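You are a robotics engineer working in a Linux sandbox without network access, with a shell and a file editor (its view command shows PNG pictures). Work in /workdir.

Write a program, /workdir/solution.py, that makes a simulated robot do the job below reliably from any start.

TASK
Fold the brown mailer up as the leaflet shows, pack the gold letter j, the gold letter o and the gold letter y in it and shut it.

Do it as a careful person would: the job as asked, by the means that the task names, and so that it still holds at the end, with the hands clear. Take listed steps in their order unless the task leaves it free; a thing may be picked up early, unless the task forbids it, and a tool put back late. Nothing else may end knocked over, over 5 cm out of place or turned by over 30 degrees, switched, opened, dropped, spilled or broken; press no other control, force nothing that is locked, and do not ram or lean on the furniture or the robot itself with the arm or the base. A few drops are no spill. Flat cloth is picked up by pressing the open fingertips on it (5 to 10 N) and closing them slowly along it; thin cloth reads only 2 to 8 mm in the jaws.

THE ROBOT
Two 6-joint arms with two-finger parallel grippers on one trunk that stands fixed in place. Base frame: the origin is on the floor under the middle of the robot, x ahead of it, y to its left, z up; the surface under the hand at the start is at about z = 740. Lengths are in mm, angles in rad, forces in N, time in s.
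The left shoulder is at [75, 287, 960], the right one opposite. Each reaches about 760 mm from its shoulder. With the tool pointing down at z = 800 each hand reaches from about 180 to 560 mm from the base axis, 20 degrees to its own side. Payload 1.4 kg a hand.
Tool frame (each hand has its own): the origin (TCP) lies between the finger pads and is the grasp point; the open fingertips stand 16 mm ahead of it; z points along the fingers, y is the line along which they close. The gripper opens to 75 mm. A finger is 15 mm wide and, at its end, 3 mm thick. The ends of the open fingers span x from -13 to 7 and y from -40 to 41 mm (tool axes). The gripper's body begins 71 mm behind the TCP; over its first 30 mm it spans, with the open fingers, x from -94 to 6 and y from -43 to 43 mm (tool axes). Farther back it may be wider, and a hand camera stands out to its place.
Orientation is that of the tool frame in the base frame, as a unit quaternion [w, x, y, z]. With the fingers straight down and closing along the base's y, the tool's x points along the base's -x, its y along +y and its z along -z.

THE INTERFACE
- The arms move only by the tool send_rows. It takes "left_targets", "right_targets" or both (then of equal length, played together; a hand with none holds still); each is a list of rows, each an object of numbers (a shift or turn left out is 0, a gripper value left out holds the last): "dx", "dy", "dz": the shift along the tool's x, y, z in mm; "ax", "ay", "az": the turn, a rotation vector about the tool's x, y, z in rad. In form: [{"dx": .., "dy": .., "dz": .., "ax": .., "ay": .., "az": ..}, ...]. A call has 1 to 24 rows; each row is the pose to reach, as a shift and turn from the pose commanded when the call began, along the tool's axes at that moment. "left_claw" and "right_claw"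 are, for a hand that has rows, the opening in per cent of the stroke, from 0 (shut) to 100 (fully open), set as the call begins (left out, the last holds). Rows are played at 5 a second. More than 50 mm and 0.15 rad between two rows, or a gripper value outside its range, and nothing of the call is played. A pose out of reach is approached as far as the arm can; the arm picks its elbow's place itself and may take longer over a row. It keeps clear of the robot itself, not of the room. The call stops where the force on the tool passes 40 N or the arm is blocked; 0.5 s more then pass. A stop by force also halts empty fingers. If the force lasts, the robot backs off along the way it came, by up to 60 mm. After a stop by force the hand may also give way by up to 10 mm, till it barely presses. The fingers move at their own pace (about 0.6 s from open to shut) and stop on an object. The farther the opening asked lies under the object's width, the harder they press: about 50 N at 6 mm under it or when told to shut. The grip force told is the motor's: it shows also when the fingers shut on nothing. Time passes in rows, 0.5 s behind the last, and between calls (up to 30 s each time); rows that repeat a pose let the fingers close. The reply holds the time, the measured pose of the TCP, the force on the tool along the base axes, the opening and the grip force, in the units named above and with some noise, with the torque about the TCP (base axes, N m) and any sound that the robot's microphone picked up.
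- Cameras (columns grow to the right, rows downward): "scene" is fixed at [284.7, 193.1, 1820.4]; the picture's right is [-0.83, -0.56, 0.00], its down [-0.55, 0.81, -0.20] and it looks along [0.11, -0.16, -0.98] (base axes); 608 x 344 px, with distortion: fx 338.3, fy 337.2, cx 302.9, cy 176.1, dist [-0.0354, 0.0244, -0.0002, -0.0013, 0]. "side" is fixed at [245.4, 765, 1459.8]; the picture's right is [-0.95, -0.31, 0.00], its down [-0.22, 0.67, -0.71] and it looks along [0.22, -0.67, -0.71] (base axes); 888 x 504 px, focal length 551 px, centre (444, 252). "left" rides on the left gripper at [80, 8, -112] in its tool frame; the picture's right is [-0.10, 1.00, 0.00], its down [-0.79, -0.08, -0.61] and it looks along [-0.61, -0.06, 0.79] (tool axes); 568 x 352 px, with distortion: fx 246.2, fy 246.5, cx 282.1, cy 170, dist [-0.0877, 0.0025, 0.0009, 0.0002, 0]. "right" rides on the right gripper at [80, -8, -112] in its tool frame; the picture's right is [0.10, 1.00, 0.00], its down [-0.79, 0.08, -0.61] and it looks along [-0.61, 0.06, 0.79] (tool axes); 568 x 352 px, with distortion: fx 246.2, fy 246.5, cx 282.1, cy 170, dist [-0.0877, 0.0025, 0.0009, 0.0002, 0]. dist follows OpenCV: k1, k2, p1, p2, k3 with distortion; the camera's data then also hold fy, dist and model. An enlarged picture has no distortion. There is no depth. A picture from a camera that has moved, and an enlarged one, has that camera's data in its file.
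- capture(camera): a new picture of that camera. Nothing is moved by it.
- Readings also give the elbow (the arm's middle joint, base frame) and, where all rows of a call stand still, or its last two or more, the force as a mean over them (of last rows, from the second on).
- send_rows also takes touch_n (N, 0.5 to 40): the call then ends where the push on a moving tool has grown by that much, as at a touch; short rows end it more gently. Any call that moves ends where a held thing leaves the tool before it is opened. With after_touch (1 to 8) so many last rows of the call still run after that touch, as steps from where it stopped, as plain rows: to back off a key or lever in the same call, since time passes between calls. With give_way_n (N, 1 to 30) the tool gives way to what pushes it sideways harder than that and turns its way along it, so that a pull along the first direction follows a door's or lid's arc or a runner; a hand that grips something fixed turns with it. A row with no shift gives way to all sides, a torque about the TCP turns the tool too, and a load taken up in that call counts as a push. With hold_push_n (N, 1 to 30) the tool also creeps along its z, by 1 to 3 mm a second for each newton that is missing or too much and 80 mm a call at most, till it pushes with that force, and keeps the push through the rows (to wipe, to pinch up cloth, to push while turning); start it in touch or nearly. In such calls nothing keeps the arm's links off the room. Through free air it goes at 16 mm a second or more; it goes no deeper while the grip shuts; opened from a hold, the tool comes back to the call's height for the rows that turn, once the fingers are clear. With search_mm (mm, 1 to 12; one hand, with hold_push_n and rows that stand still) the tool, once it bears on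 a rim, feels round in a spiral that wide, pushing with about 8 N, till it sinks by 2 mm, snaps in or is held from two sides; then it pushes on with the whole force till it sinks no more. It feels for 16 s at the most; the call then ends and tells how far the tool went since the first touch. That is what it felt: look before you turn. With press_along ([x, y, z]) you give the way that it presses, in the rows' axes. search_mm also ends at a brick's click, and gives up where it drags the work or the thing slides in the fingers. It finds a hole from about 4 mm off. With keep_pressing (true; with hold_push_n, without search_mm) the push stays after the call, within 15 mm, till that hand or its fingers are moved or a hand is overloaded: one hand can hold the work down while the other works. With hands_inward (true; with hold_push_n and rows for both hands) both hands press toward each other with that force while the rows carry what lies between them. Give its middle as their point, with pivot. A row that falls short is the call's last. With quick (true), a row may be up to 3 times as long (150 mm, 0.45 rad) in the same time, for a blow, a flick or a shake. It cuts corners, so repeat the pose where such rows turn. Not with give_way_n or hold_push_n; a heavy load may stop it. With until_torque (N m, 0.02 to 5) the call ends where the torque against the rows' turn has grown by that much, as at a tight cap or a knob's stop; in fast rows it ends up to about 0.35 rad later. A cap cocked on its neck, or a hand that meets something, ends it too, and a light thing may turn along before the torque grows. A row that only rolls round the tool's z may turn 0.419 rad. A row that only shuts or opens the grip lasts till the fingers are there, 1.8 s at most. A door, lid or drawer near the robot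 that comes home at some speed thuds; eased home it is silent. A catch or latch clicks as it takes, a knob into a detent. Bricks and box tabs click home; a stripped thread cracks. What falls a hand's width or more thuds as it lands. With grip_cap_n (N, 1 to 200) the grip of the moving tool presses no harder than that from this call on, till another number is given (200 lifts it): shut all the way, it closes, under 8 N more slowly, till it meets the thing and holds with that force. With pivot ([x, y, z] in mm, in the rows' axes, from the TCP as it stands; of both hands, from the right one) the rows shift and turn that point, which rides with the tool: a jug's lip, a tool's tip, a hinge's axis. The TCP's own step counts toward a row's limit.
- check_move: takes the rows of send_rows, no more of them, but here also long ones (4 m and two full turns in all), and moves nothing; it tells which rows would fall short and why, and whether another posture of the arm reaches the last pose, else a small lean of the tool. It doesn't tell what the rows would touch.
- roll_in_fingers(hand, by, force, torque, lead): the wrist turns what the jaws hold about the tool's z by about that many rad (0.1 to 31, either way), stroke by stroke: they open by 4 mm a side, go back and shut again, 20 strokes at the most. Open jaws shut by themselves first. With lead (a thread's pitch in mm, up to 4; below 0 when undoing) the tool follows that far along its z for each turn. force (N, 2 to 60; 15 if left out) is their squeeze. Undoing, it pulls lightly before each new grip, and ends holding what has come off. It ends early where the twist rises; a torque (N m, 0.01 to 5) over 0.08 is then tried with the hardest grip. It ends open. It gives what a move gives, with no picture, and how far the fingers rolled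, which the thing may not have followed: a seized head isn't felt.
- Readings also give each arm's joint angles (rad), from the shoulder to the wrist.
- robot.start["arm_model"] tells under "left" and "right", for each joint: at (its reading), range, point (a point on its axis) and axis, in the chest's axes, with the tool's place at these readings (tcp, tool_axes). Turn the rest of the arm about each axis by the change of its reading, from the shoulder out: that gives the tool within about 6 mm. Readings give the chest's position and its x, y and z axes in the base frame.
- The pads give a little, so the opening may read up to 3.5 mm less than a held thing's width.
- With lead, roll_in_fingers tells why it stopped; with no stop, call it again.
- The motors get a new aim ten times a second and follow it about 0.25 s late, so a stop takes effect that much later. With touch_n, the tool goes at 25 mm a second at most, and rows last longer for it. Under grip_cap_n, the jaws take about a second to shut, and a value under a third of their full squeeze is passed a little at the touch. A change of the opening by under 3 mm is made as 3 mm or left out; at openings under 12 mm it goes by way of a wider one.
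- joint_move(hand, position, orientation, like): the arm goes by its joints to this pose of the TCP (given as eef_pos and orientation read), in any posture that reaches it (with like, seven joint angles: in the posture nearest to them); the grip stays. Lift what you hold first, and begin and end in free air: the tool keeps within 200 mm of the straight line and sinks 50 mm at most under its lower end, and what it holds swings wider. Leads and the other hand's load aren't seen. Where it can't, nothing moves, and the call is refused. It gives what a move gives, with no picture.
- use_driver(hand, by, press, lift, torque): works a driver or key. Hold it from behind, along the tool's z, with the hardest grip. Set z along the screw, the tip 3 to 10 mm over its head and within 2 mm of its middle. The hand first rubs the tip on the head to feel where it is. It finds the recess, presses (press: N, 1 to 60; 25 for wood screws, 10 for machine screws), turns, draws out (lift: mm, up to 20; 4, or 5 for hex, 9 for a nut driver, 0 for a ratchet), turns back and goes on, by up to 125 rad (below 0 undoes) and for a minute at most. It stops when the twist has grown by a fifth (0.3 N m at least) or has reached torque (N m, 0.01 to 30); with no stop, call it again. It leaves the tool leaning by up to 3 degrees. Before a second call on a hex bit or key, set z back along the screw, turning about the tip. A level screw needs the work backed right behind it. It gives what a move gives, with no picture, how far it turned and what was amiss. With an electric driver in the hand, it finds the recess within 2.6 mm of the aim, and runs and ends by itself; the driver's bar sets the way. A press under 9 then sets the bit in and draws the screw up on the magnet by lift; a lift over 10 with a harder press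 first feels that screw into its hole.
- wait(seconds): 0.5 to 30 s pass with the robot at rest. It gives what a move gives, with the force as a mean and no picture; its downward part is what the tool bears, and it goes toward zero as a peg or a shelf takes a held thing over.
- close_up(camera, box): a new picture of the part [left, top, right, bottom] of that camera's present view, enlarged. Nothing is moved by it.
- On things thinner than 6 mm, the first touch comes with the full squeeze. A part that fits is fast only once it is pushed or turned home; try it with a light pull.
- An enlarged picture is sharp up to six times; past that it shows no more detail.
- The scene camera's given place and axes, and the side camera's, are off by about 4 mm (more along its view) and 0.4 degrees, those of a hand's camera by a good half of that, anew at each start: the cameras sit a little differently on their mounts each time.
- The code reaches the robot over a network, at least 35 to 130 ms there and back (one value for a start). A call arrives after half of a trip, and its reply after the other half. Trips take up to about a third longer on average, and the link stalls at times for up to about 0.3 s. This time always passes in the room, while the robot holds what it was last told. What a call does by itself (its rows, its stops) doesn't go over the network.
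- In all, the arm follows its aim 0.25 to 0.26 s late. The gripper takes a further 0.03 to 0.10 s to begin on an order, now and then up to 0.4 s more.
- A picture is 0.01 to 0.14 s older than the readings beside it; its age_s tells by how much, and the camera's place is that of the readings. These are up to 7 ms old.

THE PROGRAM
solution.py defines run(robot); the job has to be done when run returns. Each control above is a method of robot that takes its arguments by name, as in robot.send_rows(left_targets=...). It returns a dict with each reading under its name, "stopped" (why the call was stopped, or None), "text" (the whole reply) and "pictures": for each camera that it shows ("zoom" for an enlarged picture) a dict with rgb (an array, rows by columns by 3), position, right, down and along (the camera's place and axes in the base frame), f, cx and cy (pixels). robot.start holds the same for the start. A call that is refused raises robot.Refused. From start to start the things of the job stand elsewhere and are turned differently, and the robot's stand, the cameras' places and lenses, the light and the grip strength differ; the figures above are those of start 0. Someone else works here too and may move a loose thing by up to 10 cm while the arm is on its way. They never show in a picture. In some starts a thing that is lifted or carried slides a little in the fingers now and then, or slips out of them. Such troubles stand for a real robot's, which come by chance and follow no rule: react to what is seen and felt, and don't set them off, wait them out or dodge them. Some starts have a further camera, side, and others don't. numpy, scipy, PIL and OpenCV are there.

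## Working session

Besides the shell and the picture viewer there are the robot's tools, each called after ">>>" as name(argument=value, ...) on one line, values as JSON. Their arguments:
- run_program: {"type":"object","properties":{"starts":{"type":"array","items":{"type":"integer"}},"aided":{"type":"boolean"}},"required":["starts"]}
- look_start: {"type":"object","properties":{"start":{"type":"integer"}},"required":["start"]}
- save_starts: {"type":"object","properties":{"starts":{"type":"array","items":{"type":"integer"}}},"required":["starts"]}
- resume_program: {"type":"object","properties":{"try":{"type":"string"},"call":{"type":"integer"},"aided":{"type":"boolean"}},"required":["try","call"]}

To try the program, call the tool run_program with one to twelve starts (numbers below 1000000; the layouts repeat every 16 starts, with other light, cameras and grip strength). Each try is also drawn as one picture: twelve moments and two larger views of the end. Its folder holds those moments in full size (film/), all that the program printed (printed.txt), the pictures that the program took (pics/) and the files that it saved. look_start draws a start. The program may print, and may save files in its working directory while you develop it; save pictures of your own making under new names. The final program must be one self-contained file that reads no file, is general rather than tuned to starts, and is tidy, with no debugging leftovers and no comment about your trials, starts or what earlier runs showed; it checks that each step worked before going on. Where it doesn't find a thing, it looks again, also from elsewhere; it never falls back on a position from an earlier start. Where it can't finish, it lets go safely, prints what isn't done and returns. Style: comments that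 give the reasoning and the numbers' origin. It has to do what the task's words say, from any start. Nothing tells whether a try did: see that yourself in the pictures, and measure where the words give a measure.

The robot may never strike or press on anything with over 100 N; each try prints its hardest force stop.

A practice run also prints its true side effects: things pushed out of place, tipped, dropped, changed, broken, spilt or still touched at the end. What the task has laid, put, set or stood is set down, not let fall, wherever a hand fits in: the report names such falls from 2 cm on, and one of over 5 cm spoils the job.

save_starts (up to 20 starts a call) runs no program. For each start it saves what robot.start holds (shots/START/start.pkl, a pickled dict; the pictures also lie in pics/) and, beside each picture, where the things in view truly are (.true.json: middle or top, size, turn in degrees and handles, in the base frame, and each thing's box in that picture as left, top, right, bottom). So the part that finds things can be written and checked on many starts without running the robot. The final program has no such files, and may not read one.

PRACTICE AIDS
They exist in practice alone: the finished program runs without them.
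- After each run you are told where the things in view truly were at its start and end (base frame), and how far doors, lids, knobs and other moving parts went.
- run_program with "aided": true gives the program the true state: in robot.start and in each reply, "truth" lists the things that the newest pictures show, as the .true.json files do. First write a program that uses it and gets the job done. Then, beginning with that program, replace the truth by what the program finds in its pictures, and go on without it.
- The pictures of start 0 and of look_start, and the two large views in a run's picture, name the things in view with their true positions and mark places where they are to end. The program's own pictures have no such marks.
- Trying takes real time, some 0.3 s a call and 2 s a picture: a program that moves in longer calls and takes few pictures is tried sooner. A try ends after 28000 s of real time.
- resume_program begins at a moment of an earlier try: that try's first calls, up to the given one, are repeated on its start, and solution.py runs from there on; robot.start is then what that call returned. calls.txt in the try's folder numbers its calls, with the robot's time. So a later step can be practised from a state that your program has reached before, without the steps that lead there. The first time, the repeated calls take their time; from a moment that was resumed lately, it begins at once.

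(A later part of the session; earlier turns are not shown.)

```bash
cd /workdir/dev && cat k8_fold.py
```

```text
from k7_look import *  # DEV

# --------------------------------------------------------------------------
# The folds.  Paths follow the panels' arcs about their creases, so their
# figures are crease angles and distances from a crease.  A crease yields at
# about 0.2 N m, which is 4 N at 50 mm.  Fingers hold on card with a friction
# of 0.8; the mailer weighs 1 N and slides unless a hand holds it.  Card reads
# 2.3 mm in the jaws, a double side wall 8.5 mm.  Where several leans or banks
# are listed, they are in the order of preference, and reach decides.
# --------------------------------------------------------------------------


class Folding(Looking):
    """The hands' work on the card."""

    def hold_down(self, arm, point, banks=(40, 25, 10)):
        """Shut fingers pin the blank with 12 N, twice what the other hand pushes with.
        The hand is banked toward its own side, out of the other one's way."""
        def plan(choice):
            lean, bank = choice
            tool = tip_at(point, attitude(0, lean, -arm.side * bank), x=5 * np.sign(lean))
            return [up(tool, 70), up(tool, 8), self.bearing(arm, up(tool, 2), 12)]

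        path = plan(self.choose(arm, [(lean, bank) for bank in banks for lean in (10, 22, 34, 0, -12, 44)], plan))
        self.approach(arm, path[0], jaws=0)
        self.go(arm, path[1:])
        self.note("hold")  # DEV

    def straddle(self, name):
        """Lift a panel that lies flat, since no fingertip gets under one.  One fingertip, the foot, stands on the
        card short of the crease; the other is closed against the panel's end, which then rises with it by friction
        as the hand turns about the foot.  From 45 degrees the panel settles near 20, with its end 20 mm up."""
        arm, side = self.left, name[1]
        u, length, turn = {"back ear": (90, EAR_END - EAR_V, 45), "front ear": (-82, EAR_END - EAR_V, 45),
                           "inner": (-20 if side == 1 else 0, SIDE_END - INNER_V, 48)}[name[0]]
        end, opening = abs(PANELS[name][1][1]) + length, min(length + 12, 75)
        foot = np.array([u, side * (end - opening), CARD])

        def plan(lean, deeper=0.5, inward=4.0):
            """The foot bears 20 N, so that the 7.5 N of the jaws do not drag it along.  The arm adds some newtons
            toward the panel's end, or its own friction would take most of the jaws' force away from there."""
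            axes = attitude(0, lean, -side * np.degrees((CARD + deeper) / opening))
            tool = tip_at([u, side * end, -deeper], axes, x=6 * np.sign(lean), y=side * opening / 2)
            near = [shifted(tool, [0, side * out, z]) for out, z in ((12, 70), (12, 8), (12, -1), (-3, -1))]
            # The first degrees go slowly: the jaws take up their slack once the table no longer drags on the finger.
            turns = [(a, 20) for a in (0, 1, 2, 3, 4.5, 7, 15, 25, 35, turn)] + [(0.6 * turn, 7)]
            return near + [self.bearing(arm, hinge(foot, side * U, a * DEG) @ shifted(tool, -side * V), newtons, foot,
                                        -side * inward / 20 * V) for a, newtons in turns]

        lean = self.choose(arm, (15, 22, 30, 38, 8, 0, -8), plan)
        for deeper, inward in ((0.5, 4), (1.5, 6), (-0.3, 6)):      # the fingertip's height is known to about 1 mm
            path = plan(lean, deeper, inward)
            self.approach(arm, path[0], jaws=opening)
            self.reach(arm, path[1:4], 50)
            self.note("tips", name)  # DEV
            self.go(arm, path[4], 40)
            self.note("tips", name)  # DEV
            self.go(arm, path[4], jaws=0, grip_cap_n=7.5, rest=1)
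            self.note("tips", name)  # DEV
            self.go(arm, path[5:-1], 70)
            self.note("raised", name)  # DEV
            lifted = arm.width > 0.6 * length      # jaws that lose the panel's end close up
            self.go(arm, path[-1] if lifted else up(self.where(arm), 10))
            self.go(arm, self.aimed(arm), jaws=75, grip_cap_n=FULL_GRIP, rest=1)
            self.go(arm, [up(self.where(arm), 8), up(self.where(arm), 30)])
            if lifted:
                self.travel(arm, up(path[0], 15))
                self.angles[name] = 20
                return
        raise Setback("a panel's end slips from the finger")

    def fold_ear(self, arm, name):
        """The shut fingers scoop a lifted ear up and push it right over, 45 mm from its crease.  It gets to about
        170 degrees, the soft arm being 10 behind, and so springs back to a right angle.  The fingers lead it
        back, because an ear that snaps free overshoots and stays too low."""
        side = name[1]
        u = 88 if name[0] == "back ear" else -84

        def plan(choice):
            lean, bank, end_bank = choice

            def finger(angle, radius, below, up_finger=0):
                axes = attitude(0, lean, -side * np.interp(angle, (60, 130), (bank, end_bank)))
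                point = apply(crease_turn(name, angle), [u, side * (EAR_V + radius), CARD / 2 - below])
                return tip_at(point + up_finger * axes[:, 2], axes)

            scoop = [finger(a, EAR_END - EAR_V, 0, 12) for a in (18, 27, 36, 45, 55)]
            beside = shifted(scoop[0], [0, side * 18, 0])
            return ([up(beside, 70), beside] + scoop
                    + [finger(a, 45, 4.5) for a in (75, 100, 120, 140, 160, 172, 183, 160, 135, 110, 85, 70)]
                    + [up(finger(70, 52, 4.5), 50)])

        path = plan(self.choose(arm, [(lean, *banks) for banks in ((22, 0), (12, -10), (40, 40))
                                      for lean in (15, 25, 35, 5, -5)], plan))
        self.approach(arm, path[0], jaws=0)
        self.go(arm, path[1:7], 70)
        self.note("scooped", name)  # DEV
        self.go(arm, path[7:14], 80, rest=1)
        self.note("over", name)  # DEV
        self.go(arm, path[14:], 100)
        self.angles[name] = 89
        self.note("free", name)  # DEV

    def ear_grip(self, name, wall_angle, lean, reach=(44, 48)):
        """The pose with the jaws on a standing ear, so far along its wall and up the ear."""
        wall = PANELS[name][0]
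        u = WALL_U + reach[0]
        point = apply(crease_turn(wall, wall_angle), [u if wall == "back" else -u, name[1] * EAR_V, reach[1]])
        return pose(point, attitude(0, lean))

    def slide(self, arm, tool, goal):
        """Carry the mailer over the table, gripped at tool, until its frame is at goal."""
        start = self.box
        self.hands.move(arm, [between(start, goal, k) @ tool for k in np.linspace(0, 1, 6)[1:]], 70, rest=1)
        self.box = goal

    def pinch(self, arm, tool, above):
        """Take an upright panel by its faces.  At 40 N it does not swivel under a crease's moment."""
        self.approach(arm, above, jaws=34)
        self.go(arm, tool, 100)
        self.go(arm, tool, jaws=0, grip_cap_n=40, rest=1)
        self.note("pinch")  # DEV
        expect(arm.width > 1, "the fingers missed the card")

    def let_go(self, arm, height=75):
        """The hand is commanded to where it is, or the soft arm would spring on as the jaws open."""
        self.go(arm, self.where(arm), jaws=30, grip_cap_n=FULL_GRIP)
        self.lift_off(arm, height)

    def raise_wall(self, wall, enough, most):
        """Pinch the wall's left ear and turn the hand with it about the crease.  The wrist has 50 to 60 degrees
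        for that; each stroke leaves the wall higher, and the one that gets it to enough degrees keeps hold of it."""
        arm, way = self.left, 1 if wall == "back" else -1

        def turned(grip, start, end):
            """The crease's spring would lift the floor off the table, so the hand also bears down."""
            return [self.bearing(arm, crease_turn(wall, a - start) @ grip, np.interp(a, (15, 50), (0, 4)),
                                 np.array([way * WALL_U, EAR_V, 0])) for a in np.linspace(start, end, 6)]

        def last_lean(angle):
            """As far as the hand can lean at a stroke's end and stay clear of the table and the other panels."""
            return np.interp(angle, (50, 90), (48, 56) if wall == "back" else (-44, -26))

        for _ in range(8):
            start = min(self.angles.get(wall, 0), most - 16)

            def plan(choice):
                lean, turn = choice
                grip = self.ear_grip((wall + " ear", 1), start, lean, (54, 34))
                above = pose(grip[:3, 3] + [0, 0, 50], attitude(0, lean + 8 * way))
                return [above] + [crease_turn(wall, a) @ grip for a in np.linspace(0, turn, 4)]

            choices = [(last_lean(start + turn) - way * (turn + spare), turn)      # the longest stroke first
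                       for turn in np.arange(min(most - start, 72), 15, -3) for spare in (0, 4, 8, 12)]
            lean, turn = self.choose(arm, choices, plan, 0.05)
            above, grip, *_, high = plan((lean, turn))
            self.pinch(arm, grip, above)
            self.go(arm, turned(grip, start, start + turn)[1:], 60, rest=1)
            expect(arm.width > 1, "the ear slipped from the fingers")
            top = self.angles[wall] = start + turn
            self.note("wall %d+%d lean %d" % (start, turn, lean), "box", wall, "lid", (wall + " ear", 1))  # DEV
            self.look(wall)
            self.note("  seen %.0f" % self.angles[wall])  # DEV
            if self.angles[wall] < top - 6:      # more than the picture's error: the ear has turned in the fingers
                top = self.angles[wall]
            self.angles[wall] = top
            if top >= enough:
                return
            rest = self.angles[wall] = rest_angle(top) - (7 if wall == "back" else 1)      # the lid weighs on the back
            self.go(arm, [crease_turn(wall, a - top) @ high for a in np.linspace(top, rest, 5)[1:]], 70)
            self.let_go(arm, 50)
        raise Setback(f"the {wall} wall could not be raised")

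    def flap_point(self, side, angles, along, below):
        """A point beside a side flap whose three creases are at angles: so far along the inner wall from its
        crease, and so far below the card's mid-plane."""
        place = panel_poses(dict(zip(flap(side), angles)))["inner", side]
        return apply(place, [0, side * (INNER_V + along), CARD / 2 - below])

    def raise_flap(self, arm, peak):
        """Get under the lifted end of the arm's own side flap, push the outer wall up to peak, and lead it back.
        Pushed there, rim and inner wall bend by about 8 and 33 degrees.  Banked by 42 degrees, the hand stays
        outside the flap; its lowest corner keeps 5 mm off the table, where it would jam."""
        side = arm.side
        start, rest = self.angles.get(("outer", side), 0), rest_angle(peak) - 2

        def plan(lean):
            def finger(angles, along, below, up_finger=0):
                axes = attitude(0, lean, -side * 42)
                return tip_at(self.flap_point(side, angles, along, below) + up_finger * axes[:, 2], axes)

            scoop = [finger(np.add(a, (start, 0, 0)), 70, 0, 14)
                     for a in ((0, 0, 15), (3, 1, 20), (10, 4, 24), (20, 8, 28))]
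            beside = shifted(scoop[0], [0, side * 28, 0])
            push = [finger((a, 8, 33), 55, 4.5) for a in np.linspace(start + 35, peak, 4)]
            back = [finger(a, 52, 4.5) for a in ((peak - 20, 10, 28), (rest + 3, 4, 22), (rest - 8, 0, 18))]
            return [up(beside, 70), beside] + scoop + push + back + [shifted(back[-1], [0, side * 45, 20]),
                                                                     shifted(back[-1], [0, side * 45, 80])]

        path = plan(self.choose(arm, (10, 20, 30, 0), plan))
        self.approach(arm, path[0], jaws=0)
        self.go(arm, path[1:6], 70)
        self.note("scooped", *[(n, side) for n in ("outer", "rim", "inner")])  # DEV
        self.go(arm, path[6:10], 90)
        self.note("flap up", "box", *[(n, side) for n in ("outer", "rim", "inner")])  # DEV
        self.go(arm, path[10:], 120)
        self.angles.update(zip(flap(side), (rest, 1, 22)))
        self.note("free", *[(n, side) for n in ("outer", "rim", "inner")])  # DEV

    def prop_walls(self):
        """The left hand raises front and back in turn, and the right hand takes each over: its fingers' slanted
        edges lie level across the top edges of the two right ears and press them down, which holds the walls up.
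        It takes 12 N to keep the front's spring from sliding the mailer away under them, and 20 N for both."""
        holder, helper = self.right, self.left
        axes = attitude(-90, -38)          # the slanted edges are level
        edge = np.array([-27, 0, -1])      # their middle, in tool axes

        def finger(angle, tilt, newtons):
            """One finger across the front ear's far corner; tilt keeps the other one out of the back ear's way."""
            spot = apply(crease_turn("front", angle), [-WALL_U - 70.9, -EAR_V, 29])
            tool = hinge(spot, V, -tilt * DEG) @ pose(spot - axes @ (edge + [0, -33.5, 0]), axes)
            return self.bearing(holder, tool, newtons, spot + [0 if tilt else 33, 0, 0], 0.15 * U if tilt else 0 * U)

        def check_hold(tilt):
            """Without an ear under it, the pressing hand sinks by 30 mm or more."""
            expect(gap(self.where(holder), finger(90, tilt, 0), 0) < 18, "a wall has slipped from under the finger")

        self.raise_wall("front", 85, 92)
        angle = self.angles["front"]
        self.travel(holder, up(finger(angle, 10, 0), 45), jaws=62)
        self.go(holder, [up(finger(angle, 10, 0), 10), finger(angle, 10, 4), finger(90, 10, 12)], 50, rest=1)
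        self.note("front held", "box", "front", ("front ear", -1))  # DEV
        self.let_go(helper, 50)
        self.go(holder, finger(92, 10, 12), 40, rest=1)
        self.angles["front"] = 90
        self.note("front up %.0f" % gap(self.where(holder), finger(90, 10, 0), 0), "box", "front", ("front ear", -1))  # DEV
        check_hold(10)
        self.raise_wall("back", 85, 89)      # past 90 degrees, the lid's wing stands in the side flap's way
        # The front finger must not lose its load.  So the hand is only tilted halfway to level, and then settles on
        # both ears by force: each time it is commanded from where it has got to, it turns by up to 4 degrees.
        self.go(holder, finger(91, 5, 17), 30, rest=1)
        for _ in range(3):
            self.note("settling %.1f" % np.degrees(np.arcsin(self.where(holder)[2, 1])), "front", "back", ("front ear", -1), ("back ear", -1))  # DEV
            here = self.where(holder)
            self.go(holder, self.bearing(holder, here, 20, apply(here, edge) - 4 * U), 30, rest=1)
        self.note("both held %.0f %.1f" % (gap(self.where(holder), finger(90, 0, 0), 0), np.degrees(np.arcsin(self.where(holder)[2, 1]))), "box", "front", "back", ("front ear", -1), ("back ear", -1))  # DEV
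        self.let_go(helper, 100)
        self.go(helper, shifted(self.where(helper), [0, 150, 15]), 150)
< truncated lines 250-259 >
...se with the jaws deep over a side wall, leaning so that the hand keeps off the upright lid."""
        return tip_at([-18, side * 95, 22], attitude(0, 16))

    def roll_flap(self, arm):
        """One fingertip raises the outer wall and then wipes the rest of the flap over its top.  Rim and inner wall
        yield at nearly the same moment, to about 7 N at 25 mm.  Nearer, the fingertip catches in a crease;
        farther off, or sliding toward the creases, it bends the inner wall's alone.  So it goes in a widening spiral
        about the wall's top, and each step starts from where the last one has got to."""
        side, rest = arm.side, self.angles["outer", arm.side]
        top = np.array([-22, side * SIDE_V, 76.5])

        def finger(spot, opening, bank, lean=16):
            return tip_at(spot, attitude(0, lean, -side * bank), y=-side * (opening / 2 + 1.5))

        def on_flap(angles, along, *hand):
            return finger(self.flap_point(side, angles, along, 1.5) + top[0] * U, *hand)

        def plan(lean):
            """In under the flap as far as the outer wall, 16 mm short of the inner wall's crease, and up with it."""
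            bank = min(62 - 0.4 * rest, 54)
            under = [on_flap((rest + a, 1, 21), along, 6, bank, lean)
                     for a, along in ((max(-18, 4 - rest), 78), (max(-8, 7 - rest), 52), (3, 20), (9, -8))]
            rise = [on_flap((a, 0, 0), -16, 6, np.interp(a, (45, 88), (bank, 28)), np.interp(a, (56, 75), (lean, 16)))
                    for a in np.linspace(rest + 14, 90, 5)]
            return [shifted(under[0], [0, side * 22, z]) for z in (100, 0)] + under + rise

        path = plan(self.choose(arm, (16, 8, 2), plan, 0.1))
        self.approach(arm, path[0], jaws=6)
        self.go(arm, path[1:], 80)
        self.note("up", "box", *flap(side))  # DEV
        expect(gap(self.where(arm), path[-1], 0) < 20, "the flap does not come up")
        self.angles.update(zip(flap(side), (90, 45, 45)))
        # The jaws open to 44 mm, so that the roll ends with one finger on either side of the double wall.  The
        # fingertip slides up over the creases with the wall some degrees off the ears, where it presses only lightly.
        self.go(arm, [on_flap((87, 1, 21), -6, 44, 26)] * 3 + [on_flap((84, 0, 20), 23, 44, 24)], 50, jaws=44, rest=1)
        slack, angle = np.zeros(3), 0
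        for _ in range(24):
            tip = (apply(self.where(arm), [0, -side * 23.5, FINGERTIP]) - top) * [0, -side, 1]
            radius, reached = np.linalg.norm(tip), np.degrees(np.arctan2(tip[1], tip[2]))
            self.note(" r %.1f phi %.0f" % (radius, reached), *flap(side))  # DEV
            if angle > 132:      # from the vertical: the inner wall now hangs between the fingers
                return
            if radius < 19:      # too near the creases: ease off, so that the fingertip can slide outward again
                slack = slack * [1, 0, 1]
            angle = np.clip(reached + np.interp(radius, (17, 24), (-15, 25)), -15, 138)
            turn = rx(side * angle * DEG)
            spot = top + turn @ [0, 0, np.clip(radius + 2.5, 27, 28 + angle / 12)]
            bank = np.interp(angle, (24, 57, 97, 138), (24, 20, 20, 14))
            newtons = np.interp(angle, (5, 24, 57, 97, 138), (1, 3, 6, 6, 4))
            force = newtons * turn @ [0, -side, 0.45]      # the outward part makes up for the finger's friction
            slack = self.follow(arm, [(finger(spot, 44, bank), force, spot, None)], slack=slack)
        raise Setback("the flap does not roll over")

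    def palm(self, arm, side, height, bank=0, newtons=0):
        """The pose with the jaws over a side wall and the palm so high over its rim, which is 79 mm up.  With
        newtons, the pose to command for that press; the soft arm presses harder on a line that slants away from
        its shoulder, here by about 1 in 4."""
        level = tip_at([17, side * 95, 15.5 + height], attitude(0, 32))
        tool = hinge(np.array([0, side * 95, 48]), U, side * bank * DEG) @ level
        spot = np.array([-32, side * 95, 79])
        slant = (spot - apply(inv(self.box), arm_root(arm.side))) * [1, 1, 0] / 1400
        return self.bearing(arm, tool, newtons, spot, slant)

    def press_rim(self, arm, side, bank, newtons, speed=40, **options):
        with contextlib.suppress(Setback):      # the jolt as the tabs snap in may pass the robot's force limit
            self.go(arm, self.palm(arm, side, -3, bank, newtons), speed, **{"rest": 1, **options})
        self.note("seat b%d N%d j%s" % (bank, newtons, options.get("jaws", "")), side)  # DEV

    def press_home(self, side):
        """The tabs click before they are right home, which takes over 25 N and a little rocking.
        The left arm, whose shoulder is nearer, can press hardest."""
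        for bank in (5, -2, 4):
            self.press_rim(self.left, side, bank, 31)

    def seat_tabs(self, arm):
        """The jaws clamp the double wall, 9 mm thick, which brings the tabs over their slots.  The palm presses on
        the rim, and the banked hand keeps the inner wall's foot in place while the jaws let it slide down.
        Each of the two tabs clicks as it takes."""
        side = arm.side
        self.go(arm, self.palm(arm, side, 7), 60, jaws=40, grip_cap_n=FULL_GRIP, rest=1)
        for newtons in (21, 24, 26, 26):
            self.go(arm, self.palm(arm, side, 6), 40, jaws=14, rest=2)
            expect(gap(self.where(arm), self.palm(arm, side, 6), 0) < 22, "the hand does not get over the wall")
            self.go(arm, self.palm(arm, side, 4), 40, jaws=0, rest=3)
            expect(arm.width > 5, "the wall is not between the fingers")
            self.press_rim(arm, side, 0, 12)
            self.press_rim(arm, side, 14, newtons)
            self.press_rim(arm, side, 14, newtons, jaws=13, rest=2)
            for bank in (9, 5, 2):
                if self.hands.clicks < 2:
                    self.press_rim(arm, side, bank, newtons, 25)
            self.press_rim(arm, side, 2, newtons, jaws=17, rest=2)
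            if self.hands.clicks >= 2:
                return
        raise Setback("the tabs did not click")

    def roll_in(self, arm):
        """Lock the arm's own side wall.  One that already stands only has to be seated."""
        if self.angles["outer", arm.side] < 75:
            self.roll_flap(arm)
        else:
            self.approach(arm, self.palm(arm, arm.side, 90), jaws=40)
        self.keep("roll%d" % arm.side)  # DEV
        self.seat_tabs(arm)
        self.angles.update(dict.fromkeys(flap(arm.side), 90))

    def hold_wall(self, goal):
        """The left hand takes the mailer by its finished wall and slides it to goal."""
        grip = self.wall_grip(1)
        self.approach(self.left, up(grip, 90), jaws=34)
        self.go(self.left, grip, rest=1)
        self.go(self.left, grip, jaws=0, grip_cap_n=40, rest=2)
        self.note("wall held", "box")  # DEV
        expect(5 < self.left.width < 15, "the fingers missed the wall")
        self.look()
        self.slide(self.left, self.where(self.left), goal)

    def leave_wall(self, arm, side):
        """Ease the press before the jaws open, and centre them on the wall, so that they do not lift the mailer."""
        self.go(arm, self.where(arm), 60)
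        self.go(arm, self.where(arm), jaws=26, grip_cap_n=FULL_GRIP, rest=1)
        grip = shifted(self.wall_grip(side), V * (apply(self.where(arm), [0, 0, -20])[1] - side * 95))
        self.go(arm, grip, 50)
        self.go(arm, up(grip, 90), 150)

    def lid_path(self, side):
        """From before the upright lid, past the tuck's side edge, to where the jaws lie on the lid itself,
        15 mm under the tuck's crease."""
        return [tip_at([u, side * v, z], attitude(-side * 90, lean, side * bank))
                for u, v, z, lean, bank in ((5, 128, 215, 42, 12), (WALL_U, 108, 212, 42, 8), (WALL_U, 70, 198, 45, 3),
                                            (WALL_U, 52, 181, 45, 0))]

    def hold_lid(self, arm):
        path = self.lid_path(arm.side)
        self.approach(arm, path[0], jaws=44)
        self.go(arm, path[1:], 120)
        self.go(arm, path[-1], jaws=0, grip_cap_n=40, rest=2)
        self.note("lid held", "box", "lid", "tuck")  # DEV
        expect(arm.width > 1, "the fingers missed the lid")

    def release_lid(self, arm):
        self.go(arm, self.where(arm), 60)
        self.go(arm, self.where(arm), jaws=44, grip_cap_n=FULL_GRIP, rest=1)
        self.go(arm, self.lid_path(arm.side)[::-1], 150)

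    def fold_wing(self, arm):
        """The shut fingers push the wing over to 169 degrees, from where it springs back to a right angle, and
        lead it back.  Its crease takes about 4 N at 46 mm."""
        side = arm.side

        def finger(bank, angle, off=0.0, newtons=0.0):
            """A step for follow, with the fingers' nearest corner so far off the wing's outer face."""
            axes = attitude(0, np.interp(angle, (0, 80, 165), (0, 12, 56)), -side * bank)
            place = panel_poses({"back": 90, ("wing", side): angle})["wing", side]
            normal = -place[:3, 2]
            spot = apply(place, [LID_U + 68, side * (WING_V + 46), -off])
            corner = np.abs(normal @ axes[:, :2]) @ [6.5, 3]      # half the width and thickness of the shut fingers
            return tip_at(spot + normal * corner, axes), -newtons * normal, spot, None

        def plan(bank):
            behind = finger(bank, 0, 14)[0]
            back = [finger(bank, a)[0] for a in (176, 160, 140, 120, 100, 80)]
            return ([shifted(finger(bank, 60)[0], [35, side * 90, 20]), shifted(behind, [0, side * 45, 10]), behind]
                    + back + [shifted(back[-1], [-10, side * 70, 15])])

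        bank = self.choose(arm, (45, 55, 35, 25), plan)
        path = plan(bank)
        self.approach(arm, path[0], jaws=0)
        self.go(arm, path[1:3], 120)
        slack = self.follow(arm, [finger(bank, a, 0, n) for a, n in ((5, 1), (30, 3), (55, 4), (80, 4))], 80)
        self.note("wing 80 %s" % slack.round(), "box", "lid", ("wing", side))  # DEV
        peak = 182 if ("wing", side) in self.angles else 169      # farther for a wing that has stayed short before
        self.follow(arm, [finger(bank, a, 0, 4) for a in (105, 130, 152, peak, peak)], 80, slack)
        self.note("wing over %s" % slack.round(), "box", "lid", ("wing", side))  # DEV
        self.go(arm, path[4:], 100)
        self.angles["wing", side] = 89
        self.note("free", "box", "lid", ("wing", side))  # DEV

    def crease_tuck(self, arm):
        """From holding the lid, take the tuck by its faces, turn it by 102 degrees and lead it back to about 46.
        It is not creased further, because what spring it keeps will hold the lid shut.  The hand bears down on the
        lid meanwhile, so that the crease's moment does not tip the mailer."""
        grip = tip_at([WALL_U, arm.side * 58, 233], attitude(-arm.side * 90, 70))

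        def turned(lid, tuck, newtons):
            place = lid_places(lid, tuck)[1]
            return self.bearing(arm, place @ inv(lid_places(0, 0)[1]) @ grip, newtons, apply(place, [TUCK_U, 0, 0]))

        self.go(arm, self.where(arm), jaws=24, grip_cap_n=FULL_GRIP, rest=1)
        self.go(arm, grip)
        self.go(arm, grip, jaws=0, grip_cap_n=40, rest=2)
        self.angles["tuck"] = 46
        with contextlib.suppress(Setback):      # a tuck that is a few degrees short serves as well
            self.go(arm, [turned(-4 * k, 102 * k, 6) for k in np.linspace(0, 1, 9)], 60, rest=1)
        self.note("tuck", "box", "lid", "tuck")  # DEV
        self.go(arm, [turned(-3, 85, 5), turned(-2, 65, 4), turned(0, 46, 0)], 90, rest=1)
        self.go(arm, self.where(arm), jaws=30, grip_cap_n=FULL_GRIP, rest=1)
        self.go(arm, shifted(self.where(arm), [0, arm.side * 60, 10]), 100)
        self.note("free", "box", "lid", "tuck")  # DEV

    def shut_lid(self, arm):
        """A level push on the lid would slide the mailer away, so all pushes go downward.  The front fingertip
        presses the tuck in to 115 degrees while the lid is still steep.  Then the jaws, astride the ridge between
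        lid and tuck, keep that angle and bring the lid down to 67 degrees, where the tuck's end is inside the
        front wall.  Last, the rear fingertip presses the lid home."""
        def contacts(lid, tuck):
            """Where the fingertips meet the lid and the tuck."""
            on_lid, on_tuck = lid_places(lid, tuck)
            return apply(on_lid, [TUCK_U - 36, 0, 0]), apply(on_tuck, [TUCK_U + 42, 0, 0])

        def finger(spot, front, opening, tilt, newtons, slant):
            """A step for follow, with the front (+1) or the rear (-1) fingertip at a spot.
            It pushes slant degrees off the vertical, toward the lid's hinge."""
            tool = tip_at(spot, attitude(-arm.side * 90, 18, arm.side * tilt), x=7, y=-front * arm.side * opening / 2)
            return tool, newtons * np.array([np.sin(slant * DEG), 0, -np.cos(slant * DEG)]), spot, opening

        def astride(lid):
            rear, front = contacts(lid, 117)
            tilt = np.degrees(np.arctan2(*(rear - front)[[2, 0]]))
            return finger(front, 1, np.linalg.norm(rear - front), tilt, 4, 0)

        start = finger(contacts(0, self.angles["tuck"])[1], 1, 56, 14, 0, 0)[0]
        self.approach(arm, shifted(start, [0, arm.side * 110, 28]), jaws=56)
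        self.go(arm, up(start, 28))
        slack = self.reach(arm, [up(start, 8)], 50)
        tucking = [finger(contacts(lid, tuck)[1], 1, 56, tilt, newtons, slant) for lid, tuck, tilt, newtons, slant in (
            (3, 60, 14, 1.5, 0), (9, 76, 10, 3, 3), (12, 92, 4, 4.5, 10), (12, 106, -3, 5, 14), (12, 115, -9, 5, 16))]
        slack = self.follow(arm, tucking, slack=slack)
        slack = self.follow(arm, [astride(lid) for lid in (13, 24, 36, 48, 57, 63, 67, 67)], slack=slack)
        self.angles.update(lid=67, tuck=105)
        pressing = [finger(contacts(lid, 0)[0], -1, jaws, tilt, newtons, lid - 85) for lid, jaws, tilt, newtons in (
            (68, 49, 25, 4), (70, 70, 6, 5), (78, 70, 0, 6), (86, 70, 0, 7), (90, 70, 0, 14))]
        self.follow(arm, pressing, slack=slack)
        self.angles.update(lid=90, tuck=90)
        self.go(arm, [self.where(arm), up(self.where(arm), 15)], 25)      # slowly, or the lid would bounce up
        self.lift_off(arm, 70)
        self.note("off", "box", "lid", "tuck")  # DEV

    def press_lid(self, arm):
        """For a lid whose tuck is in, but not right down: press near its front edge, a little harder than before."""
        tool = tip_at([-WALL_U + 25, 0, WALL_HEIGHT + CARD], attitude(0, 15))
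        self.approach(arm, up(tool, 70), jaws=40)
        self.go(arm, [up(tool, 25), self.bearing(arm, tool, 18)], 40, rest=2)
        self.go(arm, [self.where(arm), up(self.where(arm), 15)], 25)
        self.lift_off(arm, 70)
```

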